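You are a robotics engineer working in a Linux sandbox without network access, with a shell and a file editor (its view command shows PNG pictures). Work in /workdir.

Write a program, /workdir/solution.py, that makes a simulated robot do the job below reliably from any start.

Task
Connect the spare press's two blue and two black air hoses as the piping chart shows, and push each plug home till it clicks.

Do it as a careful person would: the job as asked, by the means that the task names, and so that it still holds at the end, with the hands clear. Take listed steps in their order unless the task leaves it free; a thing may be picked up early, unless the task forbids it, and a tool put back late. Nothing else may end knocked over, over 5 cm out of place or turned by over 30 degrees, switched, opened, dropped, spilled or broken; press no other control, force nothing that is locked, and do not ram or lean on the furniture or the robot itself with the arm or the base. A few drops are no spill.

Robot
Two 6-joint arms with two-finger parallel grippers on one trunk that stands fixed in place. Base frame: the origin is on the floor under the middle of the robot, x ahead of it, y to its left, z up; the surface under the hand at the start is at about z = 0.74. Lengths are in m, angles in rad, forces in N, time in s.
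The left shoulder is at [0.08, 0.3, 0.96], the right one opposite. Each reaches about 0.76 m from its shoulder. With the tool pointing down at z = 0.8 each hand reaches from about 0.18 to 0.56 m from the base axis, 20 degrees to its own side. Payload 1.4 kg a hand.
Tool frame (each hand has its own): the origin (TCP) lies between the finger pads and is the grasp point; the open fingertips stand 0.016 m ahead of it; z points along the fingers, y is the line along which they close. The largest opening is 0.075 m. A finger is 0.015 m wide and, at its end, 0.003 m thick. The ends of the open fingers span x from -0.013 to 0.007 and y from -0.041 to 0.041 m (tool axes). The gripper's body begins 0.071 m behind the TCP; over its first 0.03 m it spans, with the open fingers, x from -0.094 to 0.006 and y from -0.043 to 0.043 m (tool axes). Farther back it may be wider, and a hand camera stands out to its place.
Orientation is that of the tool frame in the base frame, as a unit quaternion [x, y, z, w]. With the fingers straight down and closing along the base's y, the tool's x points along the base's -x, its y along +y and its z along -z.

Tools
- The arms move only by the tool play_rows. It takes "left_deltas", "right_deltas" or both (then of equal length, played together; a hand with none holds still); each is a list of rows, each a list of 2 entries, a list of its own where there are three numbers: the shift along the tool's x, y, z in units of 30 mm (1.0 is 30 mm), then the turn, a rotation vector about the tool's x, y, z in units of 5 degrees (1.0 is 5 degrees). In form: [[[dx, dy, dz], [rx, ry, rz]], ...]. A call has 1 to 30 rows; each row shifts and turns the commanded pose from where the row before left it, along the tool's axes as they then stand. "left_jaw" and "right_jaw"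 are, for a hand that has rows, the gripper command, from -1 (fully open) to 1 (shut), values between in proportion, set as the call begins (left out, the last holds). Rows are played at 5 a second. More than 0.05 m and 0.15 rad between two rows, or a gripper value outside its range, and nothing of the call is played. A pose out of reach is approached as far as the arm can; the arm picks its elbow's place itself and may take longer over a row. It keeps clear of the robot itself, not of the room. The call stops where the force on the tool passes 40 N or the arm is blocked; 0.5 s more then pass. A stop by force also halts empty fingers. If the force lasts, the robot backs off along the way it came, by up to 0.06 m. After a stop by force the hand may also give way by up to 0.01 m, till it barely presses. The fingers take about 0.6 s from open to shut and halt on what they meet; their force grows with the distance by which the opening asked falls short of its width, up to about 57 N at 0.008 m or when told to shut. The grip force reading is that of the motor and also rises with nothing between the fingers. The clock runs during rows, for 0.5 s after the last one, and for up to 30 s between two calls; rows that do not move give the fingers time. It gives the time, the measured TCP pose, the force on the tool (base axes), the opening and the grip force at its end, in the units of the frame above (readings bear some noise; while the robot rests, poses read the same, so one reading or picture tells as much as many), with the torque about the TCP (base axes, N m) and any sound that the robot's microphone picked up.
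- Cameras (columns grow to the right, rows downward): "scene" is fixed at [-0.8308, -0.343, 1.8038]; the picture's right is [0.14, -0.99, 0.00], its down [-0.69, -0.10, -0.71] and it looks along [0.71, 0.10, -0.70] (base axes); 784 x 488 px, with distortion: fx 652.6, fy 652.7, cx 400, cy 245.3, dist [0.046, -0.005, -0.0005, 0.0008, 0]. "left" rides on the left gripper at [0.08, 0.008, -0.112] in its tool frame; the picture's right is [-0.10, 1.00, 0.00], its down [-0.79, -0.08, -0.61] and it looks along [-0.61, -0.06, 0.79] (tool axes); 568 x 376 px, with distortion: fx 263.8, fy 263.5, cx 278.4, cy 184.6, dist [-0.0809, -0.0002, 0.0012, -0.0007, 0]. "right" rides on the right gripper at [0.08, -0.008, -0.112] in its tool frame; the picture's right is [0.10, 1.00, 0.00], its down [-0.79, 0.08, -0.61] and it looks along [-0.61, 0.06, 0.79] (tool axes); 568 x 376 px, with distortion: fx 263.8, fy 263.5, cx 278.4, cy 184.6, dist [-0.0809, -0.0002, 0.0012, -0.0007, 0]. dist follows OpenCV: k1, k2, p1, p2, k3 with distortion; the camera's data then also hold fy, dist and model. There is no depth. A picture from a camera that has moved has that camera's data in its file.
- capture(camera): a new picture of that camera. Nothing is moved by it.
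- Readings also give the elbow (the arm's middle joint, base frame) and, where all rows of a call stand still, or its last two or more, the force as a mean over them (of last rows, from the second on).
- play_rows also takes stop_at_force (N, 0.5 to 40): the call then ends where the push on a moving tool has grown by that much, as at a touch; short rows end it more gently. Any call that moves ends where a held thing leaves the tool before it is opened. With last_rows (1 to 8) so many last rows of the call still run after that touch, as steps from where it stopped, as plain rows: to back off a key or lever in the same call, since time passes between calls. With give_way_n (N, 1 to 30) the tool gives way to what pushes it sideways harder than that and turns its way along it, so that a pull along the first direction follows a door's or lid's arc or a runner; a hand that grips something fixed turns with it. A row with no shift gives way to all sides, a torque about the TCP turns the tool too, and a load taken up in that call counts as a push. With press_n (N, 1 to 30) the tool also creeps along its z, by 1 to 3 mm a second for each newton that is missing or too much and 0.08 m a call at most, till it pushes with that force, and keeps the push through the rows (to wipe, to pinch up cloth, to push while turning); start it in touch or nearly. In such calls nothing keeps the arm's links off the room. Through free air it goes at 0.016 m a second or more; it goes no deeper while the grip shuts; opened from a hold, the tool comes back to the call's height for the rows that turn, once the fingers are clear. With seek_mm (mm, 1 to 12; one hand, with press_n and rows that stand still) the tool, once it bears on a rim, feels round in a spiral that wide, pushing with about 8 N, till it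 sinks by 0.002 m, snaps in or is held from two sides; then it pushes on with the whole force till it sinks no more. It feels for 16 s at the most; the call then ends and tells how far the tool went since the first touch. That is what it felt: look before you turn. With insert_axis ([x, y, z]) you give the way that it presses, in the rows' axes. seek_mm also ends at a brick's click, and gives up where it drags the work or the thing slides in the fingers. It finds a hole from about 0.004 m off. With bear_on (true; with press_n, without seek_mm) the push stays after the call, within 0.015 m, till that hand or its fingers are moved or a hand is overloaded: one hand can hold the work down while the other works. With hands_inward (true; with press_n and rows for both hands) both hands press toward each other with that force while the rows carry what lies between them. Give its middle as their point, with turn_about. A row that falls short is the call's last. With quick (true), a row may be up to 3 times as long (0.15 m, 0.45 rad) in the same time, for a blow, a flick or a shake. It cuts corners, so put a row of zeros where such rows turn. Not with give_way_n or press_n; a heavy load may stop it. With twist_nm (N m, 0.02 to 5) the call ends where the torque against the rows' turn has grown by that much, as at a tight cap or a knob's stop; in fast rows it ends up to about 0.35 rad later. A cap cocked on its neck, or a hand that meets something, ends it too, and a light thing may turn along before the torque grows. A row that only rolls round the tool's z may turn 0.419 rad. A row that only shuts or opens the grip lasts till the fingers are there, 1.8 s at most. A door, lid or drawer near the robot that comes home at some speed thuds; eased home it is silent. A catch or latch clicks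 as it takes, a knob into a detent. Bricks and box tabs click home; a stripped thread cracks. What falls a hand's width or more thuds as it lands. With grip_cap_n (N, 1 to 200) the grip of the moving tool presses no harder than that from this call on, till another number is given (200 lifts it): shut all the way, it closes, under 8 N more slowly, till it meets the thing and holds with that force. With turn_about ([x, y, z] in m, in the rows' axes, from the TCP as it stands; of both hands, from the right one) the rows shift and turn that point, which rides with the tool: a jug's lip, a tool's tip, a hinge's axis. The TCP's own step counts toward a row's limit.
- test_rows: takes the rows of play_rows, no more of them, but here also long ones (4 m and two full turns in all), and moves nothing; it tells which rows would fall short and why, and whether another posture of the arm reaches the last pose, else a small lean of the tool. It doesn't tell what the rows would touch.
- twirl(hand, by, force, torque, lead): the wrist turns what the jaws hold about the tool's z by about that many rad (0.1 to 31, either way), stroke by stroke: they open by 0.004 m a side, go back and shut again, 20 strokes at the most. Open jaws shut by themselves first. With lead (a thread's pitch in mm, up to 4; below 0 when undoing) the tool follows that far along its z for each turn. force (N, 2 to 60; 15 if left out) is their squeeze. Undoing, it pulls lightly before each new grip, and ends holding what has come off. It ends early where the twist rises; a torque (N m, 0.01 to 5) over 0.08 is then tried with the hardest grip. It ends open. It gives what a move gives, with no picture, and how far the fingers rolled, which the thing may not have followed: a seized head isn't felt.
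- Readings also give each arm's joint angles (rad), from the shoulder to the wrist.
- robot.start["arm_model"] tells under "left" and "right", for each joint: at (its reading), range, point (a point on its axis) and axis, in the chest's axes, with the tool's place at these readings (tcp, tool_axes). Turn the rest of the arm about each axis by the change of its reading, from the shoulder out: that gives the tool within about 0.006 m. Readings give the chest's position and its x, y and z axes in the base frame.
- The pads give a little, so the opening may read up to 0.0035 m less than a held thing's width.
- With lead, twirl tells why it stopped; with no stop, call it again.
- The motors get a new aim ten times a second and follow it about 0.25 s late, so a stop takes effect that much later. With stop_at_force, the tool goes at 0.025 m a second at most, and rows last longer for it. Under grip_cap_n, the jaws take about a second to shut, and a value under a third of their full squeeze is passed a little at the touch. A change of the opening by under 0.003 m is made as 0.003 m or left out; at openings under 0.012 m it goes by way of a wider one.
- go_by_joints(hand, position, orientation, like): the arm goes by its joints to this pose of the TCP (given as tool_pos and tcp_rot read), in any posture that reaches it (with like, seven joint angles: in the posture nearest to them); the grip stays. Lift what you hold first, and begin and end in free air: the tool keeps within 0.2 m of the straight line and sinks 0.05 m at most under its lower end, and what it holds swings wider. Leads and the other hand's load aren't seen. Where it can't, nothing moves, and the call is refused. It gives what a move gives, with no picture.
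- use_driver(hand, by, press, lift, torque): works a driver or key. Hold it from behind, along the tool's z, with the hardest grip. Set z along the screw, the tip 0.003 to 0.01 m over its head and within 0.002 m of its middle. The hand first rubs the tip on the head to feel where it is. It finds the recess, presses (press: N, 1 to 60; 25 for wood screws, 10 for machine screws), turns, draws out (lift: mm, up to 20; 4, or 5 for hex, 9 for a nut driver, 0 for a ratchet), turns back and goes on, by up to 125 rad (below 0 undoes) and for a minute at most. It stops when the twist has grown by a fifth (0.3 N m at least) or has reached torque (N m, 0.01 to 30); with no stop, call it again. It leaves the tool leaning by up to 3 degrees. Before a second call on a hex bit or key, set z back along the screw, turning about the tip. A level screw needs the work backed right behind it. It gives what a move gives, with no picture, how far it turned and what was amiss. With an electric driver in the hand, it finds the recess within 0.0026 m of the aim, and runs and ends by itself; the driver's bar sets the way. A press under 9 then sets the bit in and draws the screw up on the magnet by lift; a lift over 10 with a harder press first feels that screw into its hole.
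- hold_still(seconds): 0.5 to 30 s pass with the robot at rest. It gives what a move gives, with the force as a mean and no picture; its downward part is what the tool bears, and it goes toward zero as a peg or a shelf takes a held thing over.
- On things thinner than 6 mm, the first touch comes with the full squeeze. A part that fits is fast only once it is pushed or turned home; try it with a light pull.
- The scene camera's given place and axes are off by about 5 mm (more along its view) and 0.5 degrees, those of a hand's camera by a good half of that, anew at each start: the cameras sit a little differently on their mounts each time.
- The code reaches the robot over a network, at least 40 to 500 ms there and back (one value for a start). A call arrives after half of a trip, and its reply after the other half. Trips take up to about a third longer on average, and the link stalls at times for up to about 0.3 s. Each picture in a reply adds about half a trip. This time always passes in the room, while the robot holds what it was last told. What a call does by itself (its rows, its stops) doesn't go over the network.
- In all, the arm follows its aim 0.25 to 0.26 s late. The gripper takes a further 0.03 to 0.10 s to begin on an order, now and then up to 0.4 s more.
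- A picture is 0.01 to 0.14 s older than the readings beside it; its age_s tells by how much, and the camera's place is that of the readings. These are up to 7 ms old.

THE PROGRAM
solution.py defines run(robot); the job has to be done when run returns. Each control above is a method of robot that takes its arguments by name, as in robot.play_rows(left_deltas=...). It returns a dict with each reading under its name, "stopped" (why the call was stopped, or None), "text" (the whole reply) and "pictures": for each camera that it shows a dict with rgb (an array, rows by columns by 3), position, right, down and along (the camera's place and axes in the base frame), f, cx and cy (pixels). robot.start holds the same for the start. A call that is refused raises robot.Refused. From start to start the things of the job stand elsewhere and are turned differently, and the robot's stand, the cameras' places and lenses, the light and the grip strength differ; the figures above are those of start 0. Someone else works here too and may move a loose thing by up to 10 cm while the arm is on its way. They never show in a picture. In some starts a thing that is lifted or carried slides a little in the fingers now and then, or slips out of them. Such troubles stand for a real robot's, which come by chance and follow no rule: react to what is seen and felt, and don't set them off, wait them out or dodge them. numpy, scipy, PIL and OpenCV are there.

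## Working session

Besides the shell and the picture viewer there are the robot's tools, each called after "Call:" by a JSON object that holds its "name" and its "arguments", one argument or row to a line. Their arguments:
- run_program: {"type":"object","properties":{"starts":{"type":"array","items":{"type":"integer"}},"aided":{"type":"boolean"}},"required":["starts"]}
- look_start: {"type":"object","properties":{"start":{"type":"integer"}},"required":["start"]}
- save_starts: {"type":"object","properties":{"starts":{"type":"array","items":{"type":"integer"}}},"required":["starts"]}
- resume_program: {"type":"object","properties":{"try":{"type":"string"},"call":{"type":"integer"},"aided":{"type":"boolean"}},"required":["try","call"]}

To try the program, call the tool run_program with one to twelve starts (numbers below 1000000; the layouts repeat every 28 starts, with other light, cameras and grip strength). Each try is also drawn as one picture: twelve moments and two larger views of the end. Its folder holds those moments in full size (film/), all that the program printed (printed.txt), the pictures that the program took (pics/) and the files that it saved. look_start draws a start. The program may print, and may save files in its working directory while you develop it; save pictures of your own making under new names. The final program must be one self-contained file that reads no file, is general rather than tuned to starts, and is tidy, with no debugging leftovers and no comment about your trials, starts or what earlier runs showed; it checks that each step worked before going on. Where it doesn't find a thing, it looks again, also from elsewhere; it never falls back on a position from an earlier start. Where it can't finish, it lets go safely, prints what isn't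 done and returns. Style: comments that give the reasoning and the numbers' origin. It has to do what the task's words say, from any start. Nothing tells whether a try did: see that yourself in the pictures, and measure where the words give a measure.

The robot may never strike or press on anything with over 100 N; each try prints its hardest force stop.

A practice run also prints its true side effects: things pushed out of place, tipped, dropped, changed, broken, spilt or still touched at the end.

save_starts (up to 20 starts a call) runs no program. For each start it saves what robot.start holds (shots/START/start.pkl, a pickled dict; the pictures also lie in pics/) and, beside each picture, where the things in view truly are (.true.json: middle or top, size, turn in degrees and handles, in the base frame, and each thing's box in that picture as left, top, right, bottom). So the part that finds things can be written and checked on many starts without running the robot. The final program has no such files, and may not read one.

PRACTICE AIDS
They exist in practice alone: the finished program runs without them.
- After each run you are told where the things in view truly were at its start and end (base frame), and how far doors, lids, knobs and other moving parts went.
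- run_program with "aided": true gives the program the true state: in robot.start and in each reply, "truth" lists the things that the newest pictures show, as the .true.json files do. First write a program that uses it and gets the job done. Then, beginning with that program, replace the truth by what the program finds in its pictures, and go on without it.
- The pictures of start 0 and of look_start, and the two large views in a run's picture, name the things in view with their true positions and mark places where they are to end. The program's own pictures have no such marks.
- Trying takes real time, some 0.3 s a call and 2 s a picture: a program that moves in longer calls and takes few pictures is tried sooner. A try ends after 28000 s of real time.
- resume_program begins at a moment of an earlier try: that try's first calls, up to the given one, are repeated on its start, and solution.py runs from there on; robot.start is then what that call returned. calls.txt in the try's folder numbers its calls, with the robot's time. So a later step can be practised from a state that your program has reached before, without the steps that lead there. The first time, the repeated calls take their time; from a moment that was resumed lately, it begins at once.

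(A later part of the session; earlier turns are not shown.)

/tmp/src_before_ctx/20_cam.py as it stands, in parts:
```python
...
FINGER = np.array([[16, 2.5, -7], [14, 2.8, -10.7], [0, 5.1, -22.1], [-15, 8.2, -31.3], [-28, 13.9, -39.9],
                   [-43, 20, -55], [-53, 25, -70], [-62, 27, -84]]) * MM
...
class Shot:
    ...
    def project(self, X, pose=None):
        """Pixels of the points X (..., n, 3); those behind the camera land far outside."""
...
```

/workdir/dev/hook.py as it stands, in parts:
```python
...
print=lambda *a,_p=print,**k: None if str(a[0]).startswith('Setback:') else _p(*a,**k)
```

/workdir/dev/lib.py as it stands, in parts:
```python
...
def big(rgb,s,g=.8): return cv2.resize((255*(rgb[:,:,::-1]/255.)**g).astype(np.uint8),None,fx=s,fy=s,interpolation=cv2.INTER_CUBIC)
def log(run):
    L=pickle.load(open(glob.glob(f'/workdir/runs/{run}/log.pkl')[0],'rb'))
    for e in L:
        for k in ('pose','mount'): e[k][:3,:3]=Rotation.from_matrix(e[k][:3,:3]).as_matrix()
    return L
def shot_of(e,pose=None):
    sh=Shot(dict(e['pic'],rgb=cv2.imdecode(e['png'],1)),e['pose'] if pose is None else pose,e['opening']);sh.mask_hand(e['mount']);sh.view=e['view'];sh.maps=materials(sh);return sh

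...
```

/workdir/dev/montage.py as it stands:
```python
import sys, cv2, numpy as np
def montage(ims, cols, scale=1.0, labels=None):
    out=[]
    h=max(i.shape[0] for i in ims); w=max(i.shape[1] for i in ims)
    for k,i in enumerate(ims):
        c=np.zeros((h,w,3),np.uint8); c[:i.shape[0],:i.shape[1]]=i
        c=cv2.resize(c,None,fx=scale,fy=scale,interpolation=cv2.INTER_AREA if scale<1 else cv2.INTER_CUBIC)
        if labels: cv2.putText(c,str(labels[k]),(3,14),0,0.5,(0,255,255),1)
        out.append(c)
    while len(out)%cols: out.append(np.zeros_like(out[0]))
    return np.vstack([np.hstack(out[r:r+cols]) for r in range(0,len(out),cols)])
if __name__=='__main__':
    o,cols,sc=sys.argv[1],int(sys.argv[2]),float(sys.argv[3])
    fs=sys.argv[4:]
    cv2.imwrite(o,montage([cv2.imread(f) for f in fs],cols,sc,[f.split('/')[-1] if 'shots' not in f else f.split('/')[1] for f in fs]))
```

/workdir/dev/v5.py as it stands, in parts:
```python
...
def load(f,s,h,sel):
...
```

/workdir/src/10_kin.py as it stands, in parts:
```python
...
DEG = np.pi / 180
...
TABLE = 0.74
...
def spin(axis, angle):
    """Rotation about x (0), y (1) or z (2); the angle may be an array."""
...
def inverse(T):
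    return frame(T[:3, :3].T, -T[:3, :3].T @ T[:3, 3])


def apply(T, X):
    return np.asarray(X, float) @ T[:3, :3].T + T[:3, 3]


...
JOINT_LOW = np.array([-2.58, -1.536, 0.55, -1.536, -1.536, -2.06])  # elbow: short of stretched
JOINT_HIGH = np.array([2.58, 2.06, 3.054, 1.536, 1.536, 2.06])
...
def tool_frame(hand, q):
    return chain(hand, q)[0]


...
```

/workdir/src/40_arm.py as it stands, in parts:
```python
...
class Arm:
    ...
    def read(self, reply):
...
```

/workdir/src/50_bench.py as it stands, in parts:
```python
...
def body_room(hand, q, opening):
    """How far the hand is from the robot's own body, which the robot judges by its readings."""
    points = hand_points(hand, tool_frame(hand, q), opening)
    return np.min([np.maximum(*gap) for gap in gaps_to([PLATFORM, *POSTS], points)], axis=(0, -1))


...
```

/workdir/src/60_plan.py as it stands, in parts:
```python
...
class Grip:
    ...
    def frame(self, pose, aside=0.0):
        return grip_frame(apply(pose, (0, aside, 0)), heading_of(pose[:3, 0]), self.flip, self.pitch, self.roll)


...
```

View /tmp/a.png

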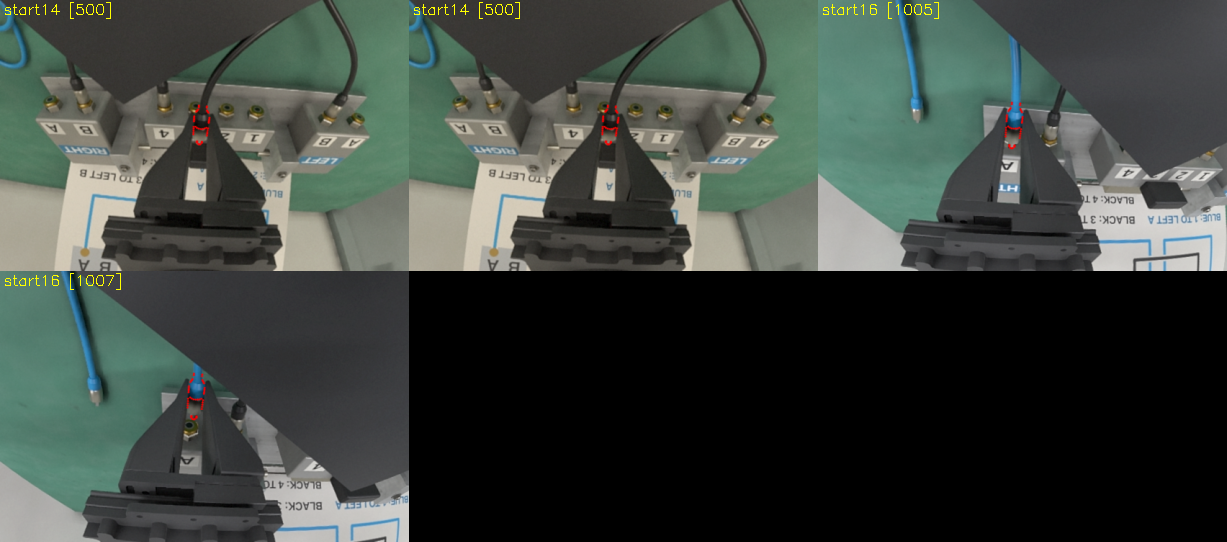

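```bash
cd /workdir; cat > dev/pf.py <<'E'
import sys,pickle
exec(open('dev/lib.py').read())
run=sys.argv[1];M=pickle.load(open(f'runs/{run}/moves.pkl','rb'))
for rng in sys.argv[2:]:
  lo,hi=map(int,rng.split('-'))
  for m in M:
    if lo<=m['n']<=hi and m['by']=='push':
        A=m['aims'];T=tool_frame(m['hand'],m['q1']);far=max(np.linalg.norm((tool_frame(m['hand'],a)-T)[:3,3]) for a in A)
        print(m['n'],'q',m['q1'].round(2),'dq',((A[len(A)//2*0]-m['q1'])*1e3).round(),'far %.3f'%far,'lim',(JOINT_HIGH-A.max(0)).round(2)[[2,3]],(A.min(0)-JOINT_LOW).round(2)[[1,3]],'room %.0f %.0f'%(1e3*body_room(m['hand'],m['q1'],.014),1e3*body_room(m['hand'],A,.014).min()),'pitch %.0f'%(-(m['q1'][1:4].sum()-np.pi)/DEG),(m['r'] or '')[:60])
E
python3 dev/pf.py 049_start14 517-526 600-612 1800-1816 370-390; grep -a "pushes" runs/049_start14/log.txt | cut -c1-150
```

```text
518 q [-0.61  0.06  2.61  0.31 -0.03 -0.1 ] dq [   2.  -22.  -17. -105.    2.    1.] far 0.038 lim [0.46 1.33] [1.57 1.74] room 14 9 pitch 10 
519 q [-0.61  0.04  2.63  0.27 -0.03 -0.1 ] dq [   2.  -14.  -80. -246.    3.   -3.] far 0.101 lim [0.46 1.44] [1.53 1.51] room 11 15 pitch 12 
520 q [-0.61  0.06  2.61  0.28 -0.03 -0.1 ] dq [   2.  -16.  -98. -358.    1.   -3.] far 0.137 lim [0.49 1.45] [1.54 1.39] room 11 15 pitch 11 
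521 q [-0.61  0.06  2.61  0.28 -0.03 -0.1 ] dq [   4.  -21. -108. -384.    1.   -4.] far 0.149 lim [0.5  1.45] [1.54 1.36] room 10 15 pitch 11 
522 q [-0.61  0.07  2.6   0.29 -0.03 -0.1 ] dq [   3.  -37. -105. -427.    2.   -0.] far 0.162 lim [0.51 1.45] [1.55 1.35] room 11 16 pitch 10 
523 q [-0.61  0.07  2.61  0.28 -0.03 -0.11] dq [   3.  -38. -123. -451.    1.    1.] far 0.176 lim [0.51 1.45] [1.54 1.31] room 10 16 pitch 11 
524 q [-0.61  0.06  2.61  0.3  -0.03 -0.11] dq [   1.  -33. -132. -500.   -4.    8.] far 0.191 lim [0.52 1.45] [1.53 1.26] room 12 16 pitch 10 stopped in row 16 (right hand): the arm was blocked; the com
526 q [-0.61  0.12  2.49  0.44 -0.02 -0.11] dq [   4. -107.  -14. -678.   -8.    4.] far 0.194 lim [0.51 1.45] [1.52 1.23] room 30 16 pitch 5 stopped in row 20 (right hand): the arm was blocked; the com
603 q [-0.6   0.02  2.65  0.26 -0.03 -0.08] dq [  -1.  -20.  -13. -110.    1.   -5.] far 0.037 lim [0.42 1.38] [1.54 1.69] room 9 4 pitch 12 
604 q [-0.61  0.01  2.66  0.22 -0.03 -0.09] dq [   4.  -16.  -80. -249.    4.   -3.] far 0.102 lim [0.42 1.5 ] [1.5  1.45] room 5 11 pitch 14 
605 q [-0.6   0.04  2.64  0.25 -0.03 -0.09] dq [   0.  -32.  -83. -377.    5.   -2.] far 0.138 lim [0.47 1.5 ] [1.52 1.37] room 8 11 pitch 13 
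606 q [-0.6   0.04  2.63  0.25 -0.03 -0.09] dq [   0.  -38.  -90. -412.    4.    2.] far 0.152 lim [0.47 1.5 ] [1.52 1.34] room 7 12 pitch 12 
607 q [-0.61  0.04  2.64  0.23 -0.03 -0.09] dq [   3.  -40. -110. -426.    5.    3.] far 0.165 lim [0.47 1.5 ] [1.51 1.29] room 5 12 pitch 13 
608 q [-0.61  0.06  2.61  0.29 -0.03 -0.1 ] dq [   2.  -60.  -86. -521.   -0.   11.] far 0.181 lim [0.47 1.5 ] [1.53 1.31] room 12 12 pitch 11 stopped in row 18 (right hand): the arm was blocked; the com
610 q [-0.61  0.06  2.54  0.41 -0.03 -0.1 ] dq [   2.  -79.  -12. -667.   -4.   14.] far 0.185 lim [0.46 1.5 ] [1.48 1.2 ] room 26 12 pitch 8 stopped in row 19 (right hand): the arm was blocked; the com
612 q [-0.61 -0.    2.58  0.36 -0.03 -0.1 ] dq [   1.    2.  -57. -638.    1.   12.] far 0.182 lim [0.36 1.52] [1.45 1.02] room 22 11 pitch 12 stopped in row 14 (right hand): the arm was blocked; the com
1805 q [-0.61  0.06  2.62  0.29 -0.03 -0.1 ] dq [   0.  -17.  -18. -105.    2.    8.] far 0.037 lim [0.46 1.35] [1.58 1.72] room 11 6 pitch 10 
1806 q [-0.61  0.05  2.63  0.25 -0.03 -0.09] dq [   3.  -14.  -81. -240.    3.    2.] far 0.100 lim [0.46 1.46] [1.54 1.48] room 7 12 pitch 12 
1807 q [-0.61  0.08  2.6   0.29 -0.03 -0.09] dq [   3.  -26.  -78. -378.    5.    3.] far 0.134 lim [0.5  1.47] [1.57 1.41] room 11 12 pitch 10 
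1808 q [-0.61  0.07  2.61  0.26 -0.03 -0.09] dq [   4.  -13. -104. -374.    4.    4.] far 0.143 lim [0.49 1.47] [1.56 1.34] room 7 12 pitch 12 
371 q [-0.76  0.07  2.58  0.32  0.01  0.11] dq [  3. -14. -23. -96.  23.  -1.] far 0.037 lim [0.49 1.31] [1.59 1.76] room 13 10 pitch 10 
372 q [-0.75  0.05  2.61  0.27  0.    0.11] dq [   5.   -9.  -89. -228.   50.   -3.] far 0.100 lim [0.49 1.43] [1.55 1.52] room 11 4 pitch 12 
373 q [-0.75  0.07  2.59  0.29 -0.    0.1 ] dq [   5.  -10. -104. -344.   67.    1.] far 0.135 lim [0.52 1.43] [1.56 1.41] room 13 4 pitch 11 
374 q [-0.75  0.07  2.58  0.3  -0.    0.1 ] dq [   7.   -9. -111. -376.   67.    0.] far 0.146 lim [0.5  1.44] [1.55 1.35] room 13 6 pitch 11 
375 q [-0.75  0.07  2.58  0.28 -0.    0.09] dq [   6.  -10. -118. -389.   70.    5.] far 0.153 lim [0.52 1.44] [1.55 1.33] room 12 6 pitch 12 
[88]   pushes 4:0.8/0^0.0 9:1.3/0^0.0 9:1.4/0^0.0 10:1.5/0^0.0 11:1.7/0^0.0 13:1.8/0^0.0 14:1.8/0^0.0 15:1.8/0^0.0 16:2.1/0^0.0 17:2.6/0^0.0 18:4.3/0^
[112]   pushes 4:0.7/1^0.0 9:1.6/1^0.0 9:1.6/0^0.0 10:1.8/1^0.0 11:1.8/1^0.0 13:2.0/1^0.0 14:2.0/1^0.0 15:2.0/1^0.0 16:2.1/1^0.0 17:2.5/0^0.0 18:4.6/1
[135]   pushes 4:1.3/0^0.0 9:2.6/0^0.0 9:2.7/0^0.0 10:3.0/0^0.0 11:3.3/0^0.0 12:3.4/0^0.0 14:3.4/0^0.0 15:3.6/0^0.0 16:4.0/0^0.0 17:4.4/0^0.0 18:6.5/1
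[320]   pushes 4:3.5/-0^0.0 11:8.0/0^0.0 15:6.4/0^-0.7 16:10.5/0^-0.8
[375]   pushes 4:4.5/-1^-0.0 11:9.1/-0^-0.0 15:10.8/1^-1.4 16:11.2/1^-1.9 17:14.6/1^-2.4
[432]   pushes 4:-3.4/-2^0.0 11:-1.6/-1^0.1
[462]   pushes 4:2.0/-2^0.0 11:6.4/-0^0.1 15:5.5/1^-0.9 16:9.4/1^-1.3
[526]   pushes 4:3.6/-2^0.0 11:8.6/0^0.1 15:9.2/-0^-1.8 16:9.2/-1^-1.7 17:9.4/-2^-1.0 18:9.5/-2^0.1 20:7.0/-0B^1.2 21:8.7/3B^1.4
[612]   pushes 4:4.7/-1^0.0 11:8.6/-0^0.0 15:9.4/-1^-1.2 16:9.6/-1^-0.7 17:10.0/-2^0.0 18:7.4/-1B^1.2 20:8.7/8B^2.0 21:11.7/14B^-2.6
[898]   pushes 4:2.6/1^0.0 11:7.5/1^0.1 15:6.5/0^-0.6 16:10.7/1^-0.5
[963]   pushes 4:3.0/-0^0.0 11:7.6/1^0.0 15:6.4/-0^-0.8 16:9.3/1^-0.9
[1135]   pushes 4:3.8/-0^-0.0 11:9.5/-0^-0.0 15:7.8/0^-0.6 16:12.1/-0^-0.5
[1296]   pushes 4:-0.8/-1^0.0 11:1.2/-0^0.0
[1312]   pushes 4:0.3/-1^0.0 11:1.8/-0^0.0
[1332]   pushes 4:0.5/-1^0.0 11:7.5/1B^0.0 15:7.2/-1B^-0.6 16:9.9/1^0.0 17:7.5/-1B^-0.8 18:17.1/-1^0.0 18:9.5/-3B^0.5 20:10.5/1B^2.0
[1413]   pushes 4:9.6/-2^-0.0 11:10.9/-1^-0.0
[1490]   pushes 4:11.7/0^-0.0 11:13.3/-1^-0.0
[1562]   pushes 4:5.2/0^0.0 11:11.3/1^0.0 15:12.7/-0^-0.9 16:16.9/-0^-0.8
[1808]   pushes 4:5.1/-1^0.0 11:10.0/0^0.0 15:11.6/1^-1.6 16:15.2/2^-2.0
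```

```bash
cd /workdir; cat > dev/holds.py <<'E'
import sys,re,glob
exec(open('dev/lib.py').read())
rows=[]
for run in sys.argv[1:]:
    txt=open(f'runs/{run}/log.txt',errors='ignore').read().split('\n')
    held=None;port=None
    for l in txt:
        m=re.match(r'\[(\d+)\] take \w+ \S+ \w+ flip \d pitch (-?\d+)',l)
        if m: pitch=int(m.group(2))
        m=re.match(r'\[(\d+)\]  held \[\s*(\S+)\s+(\S+)\s+(\S+?)\s*\] tilt (\S+) true \((\S+),',l)
        if m: held=[float(x) for x in m.groups()[1:]]
        m=re.match(r'\[(\d+)\] seat (.*)',l)
        if m: port=m.group(2)
        m=re.match(r'\[(\d+)\]   pushes (4:.* 15:.*)',l)
        if m and port and held:
            P=m.group(2).split();snap=any('snap' in x for x in txt if re.match(r'\[(%d|%d)\]'%(int(m.group(1)),int(m.group(1))-1),x))
            a=(pitch-held[3])*DEG   # hand pitch relative to plug
            H=frame(spin(1,0.0),np.array(held[:3])*1e-3);d=np.array([-np.cos(a),0,np.sin(a)]);H[:3,:3]=np.c_[d,[0,1,0],np.cross(d,[0,1,0])]
            edge=apply(inverse(H),FINGER[:4,[2,1,0]]*[1,0,1])
            rows.append((np.interp(3.7e-3,edge[:,2],edge[:,0])*1e3,run[4:],m.group(1),port,'held',held[:3],'pitch %.0f'%(a/DEG),'tilterr %.0f'%(held[4]-held[3]),'n',len(P)-2,'SNAP' if snap else 'FAIL',[x.split(':')[1].split('/')[0] for x in P]))
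for r in sorted(rows): print('%.1f'%r[0],*r[1:-1],' '.join(r[-1]))
E
python3 dev/holds.py 049_start14 049_start16 049_start18 049_start49 049_start52 049_start17; grep -n "FINGER" src/20_cam.py | head
```

```text
-1.3 start14 462 LEFT B held [-12.7, 0.0, 15.8] pitch 16 tilterr -4 n 2 SNAP 2.0 6.4 5.5 9.4
0.7 start18 547 3 held [-12.7, 0.2, 13.3] pitch 11 tilterr 1 n 2 SNAP 3.6 9.0 10.2 14.5
0.8 start49 688 RIGHT A held [-12.6, -0.1, 13.4] pitch 11 tilterr 1 n 1 SNAP 3.6 8.2 10.7
1.2 start17 230 RIGHT B held [-11.9, 0.2, 13.3] pitch 14 tilterr -0 n 2 SNAP 3.7 9.3 6.9 10.9
1.4 start14 898 LEFT A held [-11.9, -0.4, 13.1] pitch 13 tilterr 1 n 2 SNAP 2.6 7.5 6.5 10.7
1.7 start52 646 LEFT A held [-11.7, 0.1, 12.9] pitch 14 tilterr 2 n 2 SNAP 2.8 8.8 7.1 10.5
1.8 start16 1372 3 held [-11.5, 0.0, 13.0] pitch 14 tilterr 0 n 4 SNAP 3.5 7.9 6.9 6.6 8.3 11.6
1.9 start18 495 LEFT B held [-10.2, -0.2, 14.3] pitch 14 tilterr 1 n 2 SNAP 5.2 10.4 8.9 12.9
2.0 start49 208 RIGHT B held [-11.4, -0.2, 12.8] pitch 14 tilterr -0 n 3 SNAP 3.6 8.4 6.9 7.9 11.4
2.4 start49 746 2 held [-15.5, -0.0, 9.2] pitch -3 tilterr 1 n 4 SNAP 5.5 10.7 11.7 12.1 12.5 16.8
2.6 start52 1076 2 held [-11.2, -0.4, 12.9] pitch 8 tilterr 0 n 2 SNAP 5.4 11.1 8.4 11.7
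2.6 start52 414 LEFT B held [-11.5, -0.3, 12.9] pitch 5 tilterr -1 n 2 SNAP 3.5 9.7 8.2 11.9
2.7 start17 292 4 held [-11.1, 0.0, 12.9] pitch 7 tilterr 0 n 3 SNAP 4.2 8.9 6.7 7.0 11.4
2.7 start52 355 4 held [-11.1, -0.3, 12.9] pitch 7 tilterr 0 n 3 SNAP 5.4 9.8 8.0 8.1 11.6
2.8 start52 484 3 held [-10.7, 0.2, 12.7] pitch 13 tilterr 2 n 3 SNAP 4.8 11.0 8.8 10.0 12.1
3.1 start16 1310 LEFT B held [-10.6, 0.1, 12.9] pitch 8 tilterr 0 n 3 SNAP 3.3 9.0 7.0 8.5 11.6
3.6 start17 837 RIGHT A held [-10.3, -0.1, 12.3] pitch 10 tilterr -1 n 3 SNAP 4.0 8.6 6.4 6.5 10.6
3.7 start14 1808 3 held [-12.1, 0.2, 9.5] pitch 14 tilterr 2 n 2 SNAP 5.1 10.0 11.6 15.2
3.8 start52 294 RIGHT B held [-9.7, -0.1, 12.7] pitch 11 tilterr -1 n 2 SNAP 4.5 8.9 7.0 10.8
3.8 start16 886 1 held [-9.6, 0.1, 12.2] pitch 16 tilterr 1 n 2 SNAP 3.7 8.4 7.1 10.8
4.5 start49 512 LEFT A held [-9.2, -0.0, 12.0] pitch 13 tilterr 0 n 2 SNAP 3.3 8.3 7.2 11.7
4.6 start14 1562 2 held [-9.9, -0.1, 10.5] pitch 17 tilterr -0 n 2 SNAP 5.2 11.3 12.7 16.9
4.6 start16 652 LEFT A held [-8.8, -0.1, 12.3] pitch 13 tilterr 0 n 2 SNAP 3.2 8.4 6.3 11.6
4.7 start52 775 1 held [-10.5, 0.0, 10.5] pitch 11 tilterr -12 n 6 FAIL 8.2 13.1 10.3 10.1 10.6 11.3 11.9 12.4
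4.7 start49 403 3 held [-10.4, 0.1, 11.0] pitch 8 tilterr 2 n 3 SNAP 5.6 10.2 11.5 11.9 16.2
5.0 start18 745 LEFT A held [-9.0, 0.2, 12.5] pitch 7 tilterr 1 n 2 SNAP 4.2 9.2 8.1 11.6
5.1 start18 366 4 held [-10.3, 0.1, 10.9] pitch 6 tilterr 0 n 6 SNAP 4.5 9.3 11.6 11.6 11.6 11.4 12.5 15.8
5.2 start14 526 3 held [-8.1, 0.2, 12.2] pitch 14 tilterr 2 n 6 FAIL 3.6 8.6 9.2 9.2 9.4 9.5 7.0 8.7
5.3 start14 612 3 held [-7.8, 0.2, 12.1] pitch 16 tilterr 2 n 6 FAIL 4.7 8.6 9.4 9.6 10.0 7.4 8.7 11.7
5.3 start18 871 1 held [-8.2, 0.0, 12.0] pitch 14 tilterr 2 n 2 SNAP 2.4 7.2 5.8 10.0
5.4 start18 313 RIGHT B held [-7.3, -0.2, 12.0] pitch 20 tilterr 0 n 2 SNAP 3.6 10.0 9.2 11.0
5.7 start52 990 RIGHT A held [-8.1, -0.2, 11.8] pitch 12 tilterr 0 n 2 SNAP 2.1 7.3 6.4 10.2
6.0 start17 886 2 held [-10.0, -0.1, 10.9] pitch 2 tilterr 1 n 2 SNAP 4.9 9.8 11.1 15.0
6.0 start14 320 RIGHT B held [-7.4, 0.1, 12.1] pitch 13 tilterr 1 n 2 SNAP 3.5 8.0 6.4 10.5
6.1 start16 1133 RIGHT A held [-11.4, -0.4, 9.0] pitch 2 tilterr 2 n 3 FAIL 3.9 8.3 5.6 5.6 10.3
6.2 start16 1768 RIGHT A held [-9.6, -0.2, 10.3] pitch 6 tilterr 1 n 2 SNAP 4.5 9.0 5.9 10.7
6.2 start49 280 4 held [-12.2, 0.1, 9.3] pitch -5 tilterr -1 n 2 SNAP 5.0 9.8 8.0 11.5
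6.3 start17 628 LEFT A held [-7.8, 0.1, 12.1] pitch 8 tilterr 1 n 3 SNAP 4.4 9.8 6.6 7.3 15.9
6.3 start14 963 1 held [-7.2, 0.2, 11.7] pitch 14 tilterr 2 n 2 SNAP 3.0 7.6 6.4 9.3
6.5 start17 686 1 held [-9.0, 0.3, 10.2] pitch 9 tilterr 3 n 4 SNAP 1.2 5.7 5.7 6.2 8.9 10.0
6.5 start52 881 1 held [-7.0, -0.0, 11.4] pitch 16 tilterr -10 n 5 SNAP 7.8 12.9 11.0 10.2 10.9 11.6 15.9
6.8 start49 574 1 held [-8.5, 0.1, 10.5] pitch 8 tilterr 2 n 2 SNAP 3.2 7.5 6.2 9.4
6.9 start16 1222 4 held [-10.5, -0.1, 9.4] pitch 1 tilterr 1 n 1 SNAP 7.5 10.6 10.8
6.9 start17 414 3 held [-8.2, 0.2, 10.6] pitch 9 tilterr 3 n 5 SNAP 4.4 9.1 6.2 6.0 5.8 6.5 9.1
6.9 start18 1219 2 held [-8.3, 0.2, 10.6] pitch 8 tilterr 1 n 2 SNAP 3.2 7.9 6.5 10.0
7.3 start18 1157 RIGHT A held [-5.6, 0.1, 11.0] pitch 21 tilterr -1 n 2 SNAP 4.0 8.7 7.4 11.3
7.6 start14 375 4 held [-5.5, 0.0, 11.9] pitch 15 tilterr -0 n 3 SNAP 4.5 9.1 10.8 11.2 14.6
7.7 start14 1332 2 held [-6.7, 0.6, 9.5] pitch 19 tilterr 1 n 6 FAIL 0.5 7.5 7.2 9.9 7.5 17.1 9.5 10.5
8.1 start49 346 LEFT B held [-6.2, -0.1, 11.8] pitch 7 tilterr -0 n 2 SNAP 3.8 9.0 7.5 12.1
8.4 start14 1135 RIGHT A held [-6.5, 0.2, 11.4] pitch 5 tilterr -1 n 2 SNAP 3.8 9.5 7.8 12.1
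8.5 start17 358 LEFT B held [-6.3, -0.3, 11.6] pitch 5 tilterr -0 n 2 SNAP 5.4 11.4 8.9 13.0
9.0 start16 200 RIGHT B held [-8.2, 0.3, 9.0] pitch 3 tilterr -1 n 3 SNAP 8.9 14.1 11.7 15.3 20.1
25:FINGER = np.array([[16, 2.5, -7], [14, 2.8, -10.7], [0, 5.1, -22.1], [-15, 8.2, -31.3], [-28, 13.9, -39.9],
27:FINGER_BACK, FINGERTIP, FINGER_RIM = 6.5 * MM, 16 * MM, 0.9 * MM
67:        parts = [[(x, s * (half + t) * k + s * half * (1 - k), z) for z, t, far in FINGER[i:i + 2]
68:                  for x, k in ((FINGER_BACK, 0), (FINGER_BACK, 1), (far, 0))]
69:                 for s in (-1, 1) for i in range(len(FINGER) - 1)]
72:                      ((FINGER_BACK, wide, -0.06), (-0.05, wide, -0.07), (-0.012, 0.056, -0.074),
152:        for (z0, t0, far0), (z1, t1, far1) in zip(FINGER[1:5], FINGER[2:6]):
153:            edges.line((FINGER_BACK, inner + s * t0, z0), (FINGER_BACK, inner + s * t1, z1), (0, s, 0), 'hand', 6)
155:                edges.line((far0, inner + s * FINGER_RIM, z0), (far1, inner + s * FINGER_RIM, z1), (0, -s, 0), 'hand', 6)
156:        edges.line((5.4 * MM, inner, FINGERTIP), (5.4 * MM, inner + s * FINGER[0, 1], FINGERTIP), (0, 0, 1), 'hand', 3)
```

```bash
cd /workdir; cat dev/last.py; cat dev/near.py; python3 - <<'E'
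import cv2,glob,numpy as np
ims=[]
for r in ('049_start14','049_start18','049_start52','049_start16'):
    im=cv2.imread(f'runs/{r}/film.png');print(im.shape)
    ims.append(im)
E
```

```text
# last.py [c] RUN:n,n,a-b ...: montage of the pictures logged at those calls
exec(open('dev/lib.py').read())
args=sys.argv[1:];crop=args[0]=='c';args=args[crop:];ims=[];names=[]
for arg in args:
  run,ns=arg.split(':');L=log(run);idx=[]
  for t in ns.split(','):
    if '-' in t: a,b=map(int,t.split('-'));idx+=[i for i,e in enumerate(L) if a<=e['n']<=b]
    else: idx.append(max(i for i,e in enumerate(L) if e['n']<=int(t)))
  for i in idx:
    e=L[i];sh=Shot(dict(e['pic'],rgb=cv2.imdecode(e['png'],1)),e['pose'],e['opening']);s=2 if crop else 1;im=big(sh.rgb,s)
    if e.get('held') is not None:
        P=inverse(e['held'])@e['mount'];dots(im,sh.project(plug_edges(P[:3,3],'blue').point,P),s,r=6)
    ims.append(im[160:460,420:700] if crop else im);names.append('%s [%d]'%(run[-7:],e['n']))
cv2.imwrite('/tmp/a.png',montage(ims,4 if crop else 3,1 if crop else .72,names))
# near.py RUN:nmax:u:v ... : crop of the look (before call nmax) that shows press point (u,v in cm) best
import sys;sys.path.insert(0,'/workdir/dev')
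from lib import *
ims=[]
for a in sys.argv[1:]:
    run,rng,u,v=a.split(':');lo,hi=map(int,rng.split('-'));best=None
    for e in log(run):
        if not lo<=e['n']<=hi or e['place'] is None: continue
        X=apply(frame(spin(2,e['place'][2]),(*e['place'][:2],TABLE)),(float(u)/100,float(v)/100,0));sh=shot_of(e);uv=sh.project(X[None])[0]
        if not sh.shows(uv[None])[0]: continue
        c=np.linalg.norm(X-sh.pose[:3,3])+.0006*np.linalg.norm(uv-(284,130))
        if best is None or c<best[0]: best=c,sh,uv,e['n']
    _,sh,uv,n=best;x,y=int(np.clip(uv[0]-120,0,568-240)),int(np.clip(uv[1]-90,0,376-180))
    im=big(sh.rgb[y:y+180,x:x+240],2);cv2.putText(im,'%s %d'%(run,n),(4,16),0,.5,(0,255,255));ims.append(im)
while len(ims)%2: ims.append(ims[0]*0)
cv2.imwrite('/tmp/a.png',np.vstack([np.hstack(ims[i:i+2]) for i in range(0,len(ims),2)]))
(1000, 1280, 3)
(1000, 1280, 3)
(1000, 1280, 3)
(1000, 1280, 3)
```

View /workdir/runs/049_start18/film.png

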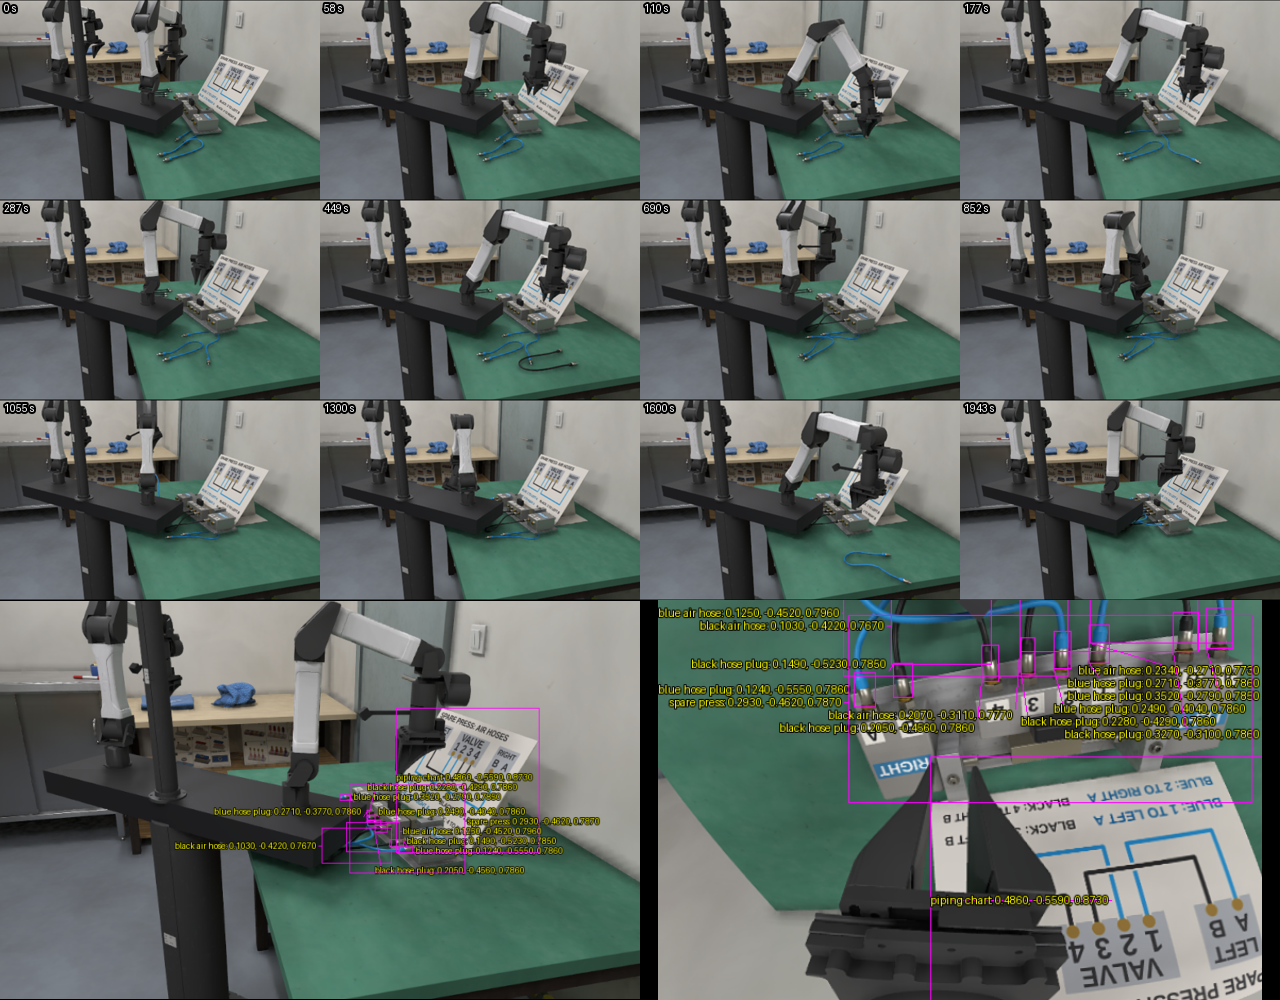

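```bash
cd /workdir; python3 - <<'E'
exec(open('dev/lib.py').read())
for run in ('049_start18','049_start14','049_start52','049_start49','049_start17'):
    L=log(run);print(run,[e['n'] for e in L[-14:]])
    P=None
    for e in L[::-1]:
        T=[t for t in e['truth'] or [] if 'air hose' in t['name']]
        if len(T)==4:
            P=frame(spin(2,e['place'][2]),(*e['place'][:2],TABLE))
            print(' platform corners in press frame',apply(inverse(P),[(0.16,-.43,.8),(0.16,.43,.8)]).round(3)[:,:2].tolist())
            for t in T: print(' ',t['name'],apply(inverse(P),t['centre']).round(3),t.get('top_z'),t['size'],{k:v for k,v in t.items() if k not in('name','centre','top_z','size','box','corners')})
            break
E
python3 dev/last.py 049_start18:1160-1300
```

```text
049_start18 [1175, 1186, 1189, 1193, 1195, 1200, 1204, 1207, 1213, 1215, 1216, 1218, 1225, 1227]
 platform corners in press frame [[0.059, -0.123], [-0.608, -0.665]]Traceback (most recent call last):
  File "<stdin>", line 10, in <module>
KeyError: 'size'
```

View /tmp/a.png

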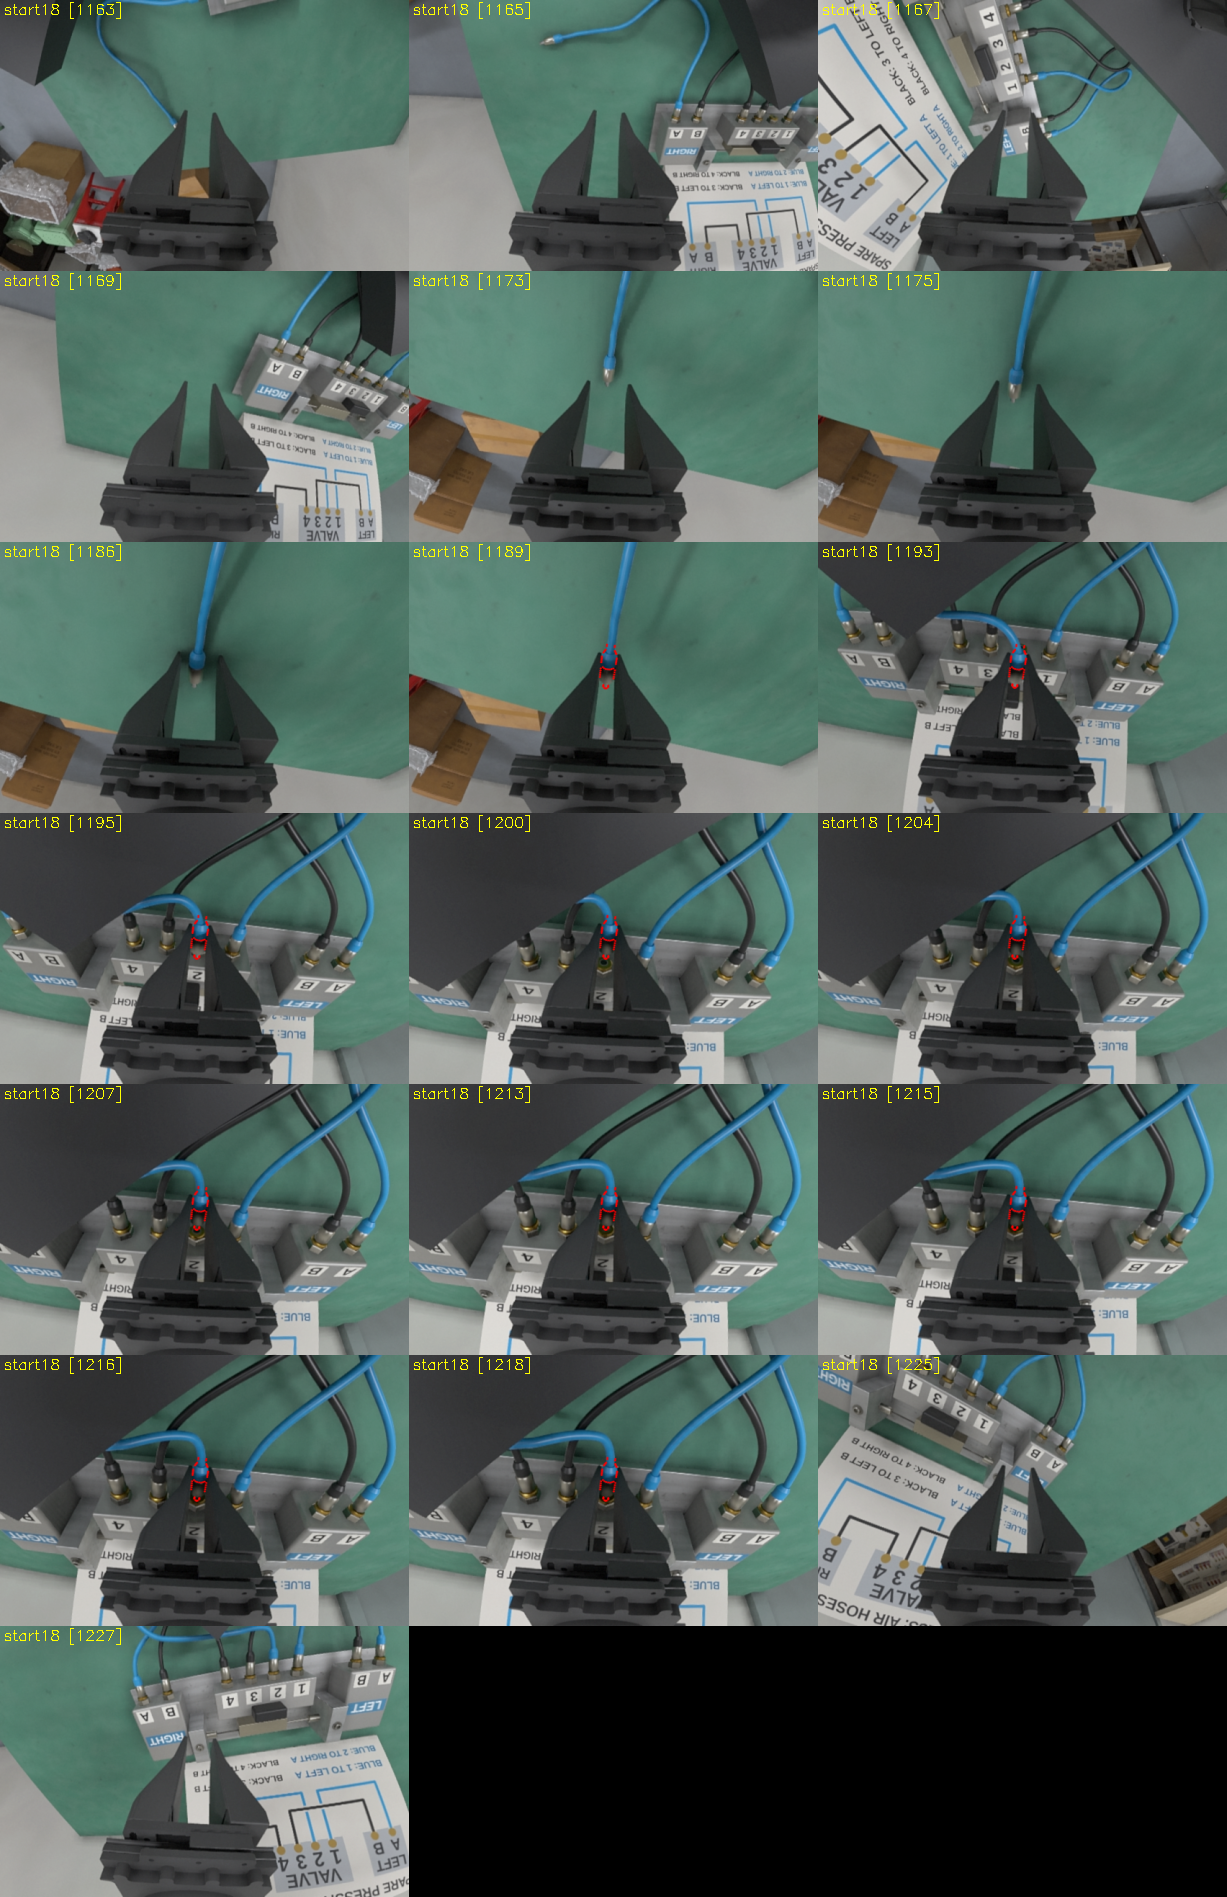

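```bash
cd /workdir; cat > dev/tops.py <<'E'
import sys,os
exec(open('dev/lib.py').read())
for run in sys.argv[1:]:
    if not os.path.exists(f'runs/{run}/log.pkl'): continue
    L=log(run)
    if not L or len(L[-1]['plugged'])<8: continue
    got={}
    for e in L[::-1]:
        if len(e['plugged'])<8: break
        P=frame(spin(2,e['place'][2]),(*e['place'][:2],TABLE))
        for t in e['truth'] or []:
            if 'air hose' in t['name']:
                c=apply(inverse(P),t['centre']);got.setdefault((t['name'][:3]+('R' if c[0]>0 else 'L')),'(%d,%d,%d)^%d'%(c[0]*1e3,c[1]*1e3,t['centre'][2]*1e3,t['top_z']*1e3))
    C=apply(inverse(P),[(0.16,-.43,.8),(0.16,.43,.8)]);c=C[np.abs(C[:,0]).argmin()]
    print(run,'corner (%d,%d)'%(c[0]*1e3,c[1]*1e3),'yaw %d'%(e['place'][2]/DEG+90),*['%s%s'%(k,got[k]) for k in sorted(got)])
E
python3 dev/tops.py $(ls runs | grep -E "^0(3[5-9]|4)")
```

```text
036_start2 corner (412,-377) yaw 2 blaL(-60,-161,772)^784 blaR(89,-169,766)^785 bluL(-112,-165,778)^789 bluR(80,-153,781)^786
036_start6 corner (-385,-368) yaw -3 blaL(-65,-162,772)^785 blaR(92,-172,772)^785 bluL(-120,-165,772)^786 bluR(74,-155,785)^789
036_start7 corner (366,-467) yaw 11 blaL(-53,-160,772)^785 blaR(104,-166,771)^785 bluL(-107,-166,775)^786 bluR(86,-148,785)^788
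036_start9 corner (-36,-123) yaw 38 blaL(-69,-151,772)^785 blaR(88,-164,771)^785 bluL(-122,-155,769)^786 bluR(72,-146,785)^788
047_start11 corner (-23,-129) yaw 37 blaL(-57,-158,772)^785 blaR(88,-170,780)^785 bluL(-110,-164,768)^785 bluR(86,-154,783)^789
047_start20 corner (64,-137) yaw -35 blaL(-61,-165,773)^785 blaR(86,-175,772)^785 bluL(-145,-159,774)^790 bluR(82,-156,780)^787
047_start4 corner (-331,-394) yaw -7 blaL(-55,-161,770)^785 blaR(102,-174,771)^785 bluL(-111,-169,770)^786 bluR(85,-157,785)^787
048_start12 corner (108,-146) yaw -37 blaL(-57,-161,772)^785 blaR(100,-171,772)^785 bluL(-115,-177,774)^785 bluR(95,-143,789)^797
048_start24 corner (297,-522) yaw 20 blaL(-53,-156,768)^785 blaR(102,-164,770)^785 bluL(-100,-156,768)^785 bluR(85,-147,784)^786
048_start8 corner (-379,-398) yaw -4 blaL(-61,-160,767)^785 blaR(88,-172,769)^785 bluL(-114,-166,773)^785 bluR(79,-151,772)^787
049_start14 corner (60,-130) yaw -34 blaL(-58,-160,775)^789 blaR(99,-170,773)^785 bluL(-112,-161,768)^786 bluR(101,-135,822)^882
049_start17 corner (-33,-143) yaw 35 blaL(-62,-160,774)^785 blaR(84,-172,780)^786 bluL(-115,-166,776)^785 bluR(82,-156,781)^788
049_start18 corner (59,-122) yaw -39 blaL(-62,-161,777)^786 blaR(89,-171,767)^785 bluL(-110,-165,773)^786 bluR(98,-136,796)^809
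049_start49 corner (-13,-125) yaw 34 blaL(-64,-160,773)^785 blaR(94,-172,773)^785 bluL(-116,-163,770)^785 bluR(77,-154,787)^790
049_start52 corner (390,-422) yaw 10 blaL(-57,-157,767)^785 blaR(88,-166,779)^785 bluL(-97,-155,774)^787 bluR(87,-151,781)^788
```

```bash
cd /workdir; sed -n 76,145p src/20_cam.py; python3 dev/last.py c 049_start14:1389,1464,669,1544 049_start52:731,839,447,1028
```

```text
            hull = cv2.convexHull(np.rint(self.project(np.array(part), mount)).astype(np.int32))
            cv2.fillConvexPoly(covered, hull, 1)
        self.free = cv2.dilate(covered, cv2.getStructuringElement(cv2.MORPH_ELLIPSE, (7, 7))) == 0


class Edges:
    """Points on a thing's edges, each with the edge's direction, its outer side and its kind."""

    def __init__(self):
        self.rows, self.kinds = [], []

    def line(self, a, b, outward, kind, count):
        a, b = np.array(a, float), np.array(b, float)
        for t in (np.arange(count) + 1) / (count + 1):
            self.rows.append([a + (b - a) * t, unit(b - a), outward])
            self.kinds.append(kind)

    def done(self):
        self.point, self.along, self.outward = np.array(self.rows, float).transpose(1, 0, 2)
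        self.kind = np.array(self.kinds)
        return self


def find_edges(shot, pose, edges, use, maps, reach):
    """Looks across each edge, up to reach pixels, for the steepest fall of its kind's map."""
    X = edges.point[use]
    uv = shot.project(X, pose)
    normal = unit(shot.project(X + edges.along[use] * 1e-4, pose) - uv)[:, ::-1] * [1, -1]
    normal *= np.sign(((shot.project(X + edges.outward[use] * 1e-4, pose) - uv) * normal).sum(1))[:, None]
    steps = np.arange(-reach - 1, reach + 1.01, 0.5)
    profile = np.zeros((len(X), len(steps)))
    for kind in set(edges.kind[use]):
        rows = edges.kind[use] == kind
        profile[rows] = sample(maps[kind], uv[rows, None] + normal[rows, None] * steps[:, None])
    fall, steps = profile[:, :-2] - profile[:, 2:], steps[1:-1]
    i, j = np.arange(len(X)), (fall * np.exp(-0.5 * (steps / reach) ** 2))[:, 1:-1].argmax(1) + 1
    before, peak, after = fall[i, j - 1], fall[i, j], fall[i, j + 1]
    offset = steps[j] + np.clip(0.25 * (before - after) / np.minimum(before + after - 2 * peak, -1e-6), -0.5, 0.5)
    return uv + normal * offset[:, None], normal, peak


def fit_edges(shot, pose, edges, usable, maps, reaches, expected, spread, pivot=np.eye(4)):
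    """Moves the camera's frame till the edges lie on the picture's.

    expected and spread (6 x 6 covariance, of moves about the pivot frame) are what is known beforehand.
    Returns the frame, what the edges alone tell of it (inverse covariance), and which edges were
    looked for and were found.
    """
    def move(x):
        return pivot @ twist(x) @ inverse(pivot)

    nudges, prior = move(np.vstack([np.zeros(6), 1e-5 * np.eye(6)])), np.linalg.inv(spread)
    for reach in reaches:
        use = usable(pose)
        found, normal, strength = find_edges(shot, pose, edges, use, maps, reach)
        for _ in range(3):
            miss = ((shot.project(edges.point[use], pose @ nudges) - found) * normal).sum(-1)
            J, miss = (miss[1:] - miss[0]).T / 1e-5, miss[0]
            # Neighbouring points err together, so each counts as good to 0.7 pixels only.
            weight = rescale(strength, 0.02, 0.06) / (1 + (3 * miss / reach) ** 2) / 0.7 ** 2
            info = J.T @ (J * weight[:, None])
            pull = J.T @ (weight * miss) + prior @ untwist(inverse(expected @ pivot) @ pose @ pivot)
            pose = pose @ move(-np.linalg.solve(info + prior, pull))
    hit = use.copy()
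    hit[use] = (np.abs(miss) < 0.8) & (strength > 0.03)
    return pose, info, use, hit


def spread_of(angle, length):
    return np.diag(np.repeat([angle, length], 3) ** 2)
```

View /tmp/a.png

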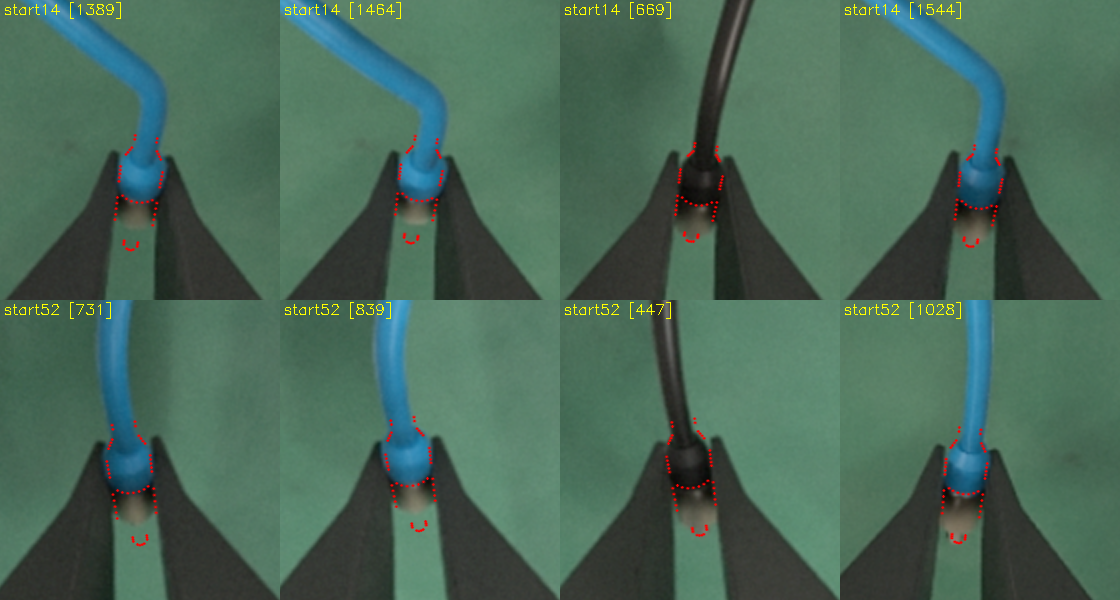

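```bash
cd /workdir; cat > dev/tilt_data.py <<'E'
import sys,re,os
exec(open('dev/lib.py').read())
D=[]
for run in sorted(os.listdir('runs')):
    if run[:3] not in ('047','048','049','046','045') or not os.path.exists(f'runs/{run}/log.pkl'): continue
    L=log(run);txt=open(f'runs/{run}/log.txt',errors='ignore').read()
    takes={int(m.group(1)):m.groups()[1:] for m in re.finditer(r'\[(\d+)\] take (\w+) \S+ \w+ flip (\d) pitch (-?\d+)',txt)}
    for m in re.finditer(r'\[(\d+)\]  held ',txt):
        n=int(m.group(1));i=max(k for k,e in enumerate(L) if e['n']<=n)
        tk=[k for k in takes if k<n]
        if not tk: continue
        colour,flip,pitch=takes[max(tk)]
        if flip=='1' or L[i]['held'] is None: continue
        tr=[]
        for e in L[i-1:i+1]:
            P=[t for t in e['truth'] or [] if 'plug' in t['name']]
            if P:
                t=min(P,key=lambda t:np.linalg.norm(t['centre']-e['tool'][:3,3]))
                if np.linalg.norm(t['centre']-e['tool'][:3,3])<.03: tr.append(t['tilt']-90)
        if len(tr)==2: D.append(dict(run=run,n=n,colour=colour,pitch=int(pitch),down=L[i-1],up=L[i],tilts=tr))
for d in D:
    for k in ('down','up'): d[k]=dict(d[k],truth=None)
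pickle.dump(D,open('dev/tilt.pkl','wb'));print(len(D),sorted(d['tilts'][1] for d in D))
E
python3 dev/tilt_data.py; python3 - <<'E'
exec(open('/workdir/dev/lib.py').read())
import os;os.chdir('/workdir')
D=pickle.load(open('dev/tilt.pkl','rb'));D.sort(key=lambda d:d['tilts'][1]-d['pitch'])
ims=[]
for d in [D[0],D[4],D[8],D[len(D)//2],D[-20],D[-8],D[-4],D[-1]]:
    e=d['up'];sh=shot_of(e);P=inverse(e['held'])@e['mount'];c=sh.project(np.zeros((1,3)),P)[0].astype(int)
    ims.append(big(sh.rgb[c[1]-30:c[1]+30,c[0]-25:c[0]+25],5,.6))
cv2.imwrite('/tmp/a.png',np.vstack([np.hstack(ims[:4]),np.hstack(ims[4:])]))
E
```

```text
288 [-19, -18, -18, -17, -17, -16, -15, -14, -13, -12, -12, -12, -12, -12, -11, -11, -11, -10, -10, -10, -9, -9, -8, -8, -8, -8, -8, -8, -7, -6, -6, -5, -5, -5, -5, -5, -5, -4, -4, -4, -4, -4, -4, -4, -4, -4, -4, -4, -3, -3, -3, -3, -3, -3, -3, -3, -3, -3, -3, -3, -3, -3, -3, -3, -2, -2, -2, -2, -2, -2, -2, -2, -2, -2, -2, -2, -2, -2, -2, -2, -1, -1, -1, -1, -1, -1, -1, -1, -1, -1, -1, -1, -1, -1, -1, -1, -1, -1, -1, -1, -1, -1, -1, 0, 0, 0, 0, 0, 0, 0, 0, 0, 0, 0, 0, 0, 0, 0, 0, 0, 0, 0, 0, 0, 0, 0, 0, 0, 0, 0, 0, 0, 0, 0, 0, 0, 0, 0, 0, 0, 0, 0, 0, 0, 0, 0, 0, 0, 0, 0, 0, 0, 0, 0, 0, 0, 1, 1, 1, 1, 1, 1, 1, 1, 1, 1, 1, 1, 1, 1, 1, 1, 1, 1, 1, 1, 1, 1, 1, 1, 1, 1, 1, 1, 1, 1, 1, 1, 1, 1, 1, 2, 2, 2, 2, 2, 2, 2, 2, 2, 2, 2, 2, 2, 2, 2, 2, 2, 2, 2, 2, 2, 2, 2, 3, 3, 3, 3, 3, 3, 3, 3, 3, 3, 4, 4, 4, 4, 4, 4, 4, 4, 4, 4, 4, 4, 4, 4, 4, 4, 4, 5, 5, 5, 5, 5, 5, 5, 5, 5, 5, 5, 5, 5, 5, 5, 5, 5, 5, 5, 5, 5, 5, 5, 5, 5, 5, 5, 5, 6, 6, 6, 6, 6, 6, 6, 6, 6, 6, 6, 6, 6, 7, 7, 7, 9, 10, 11]
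```

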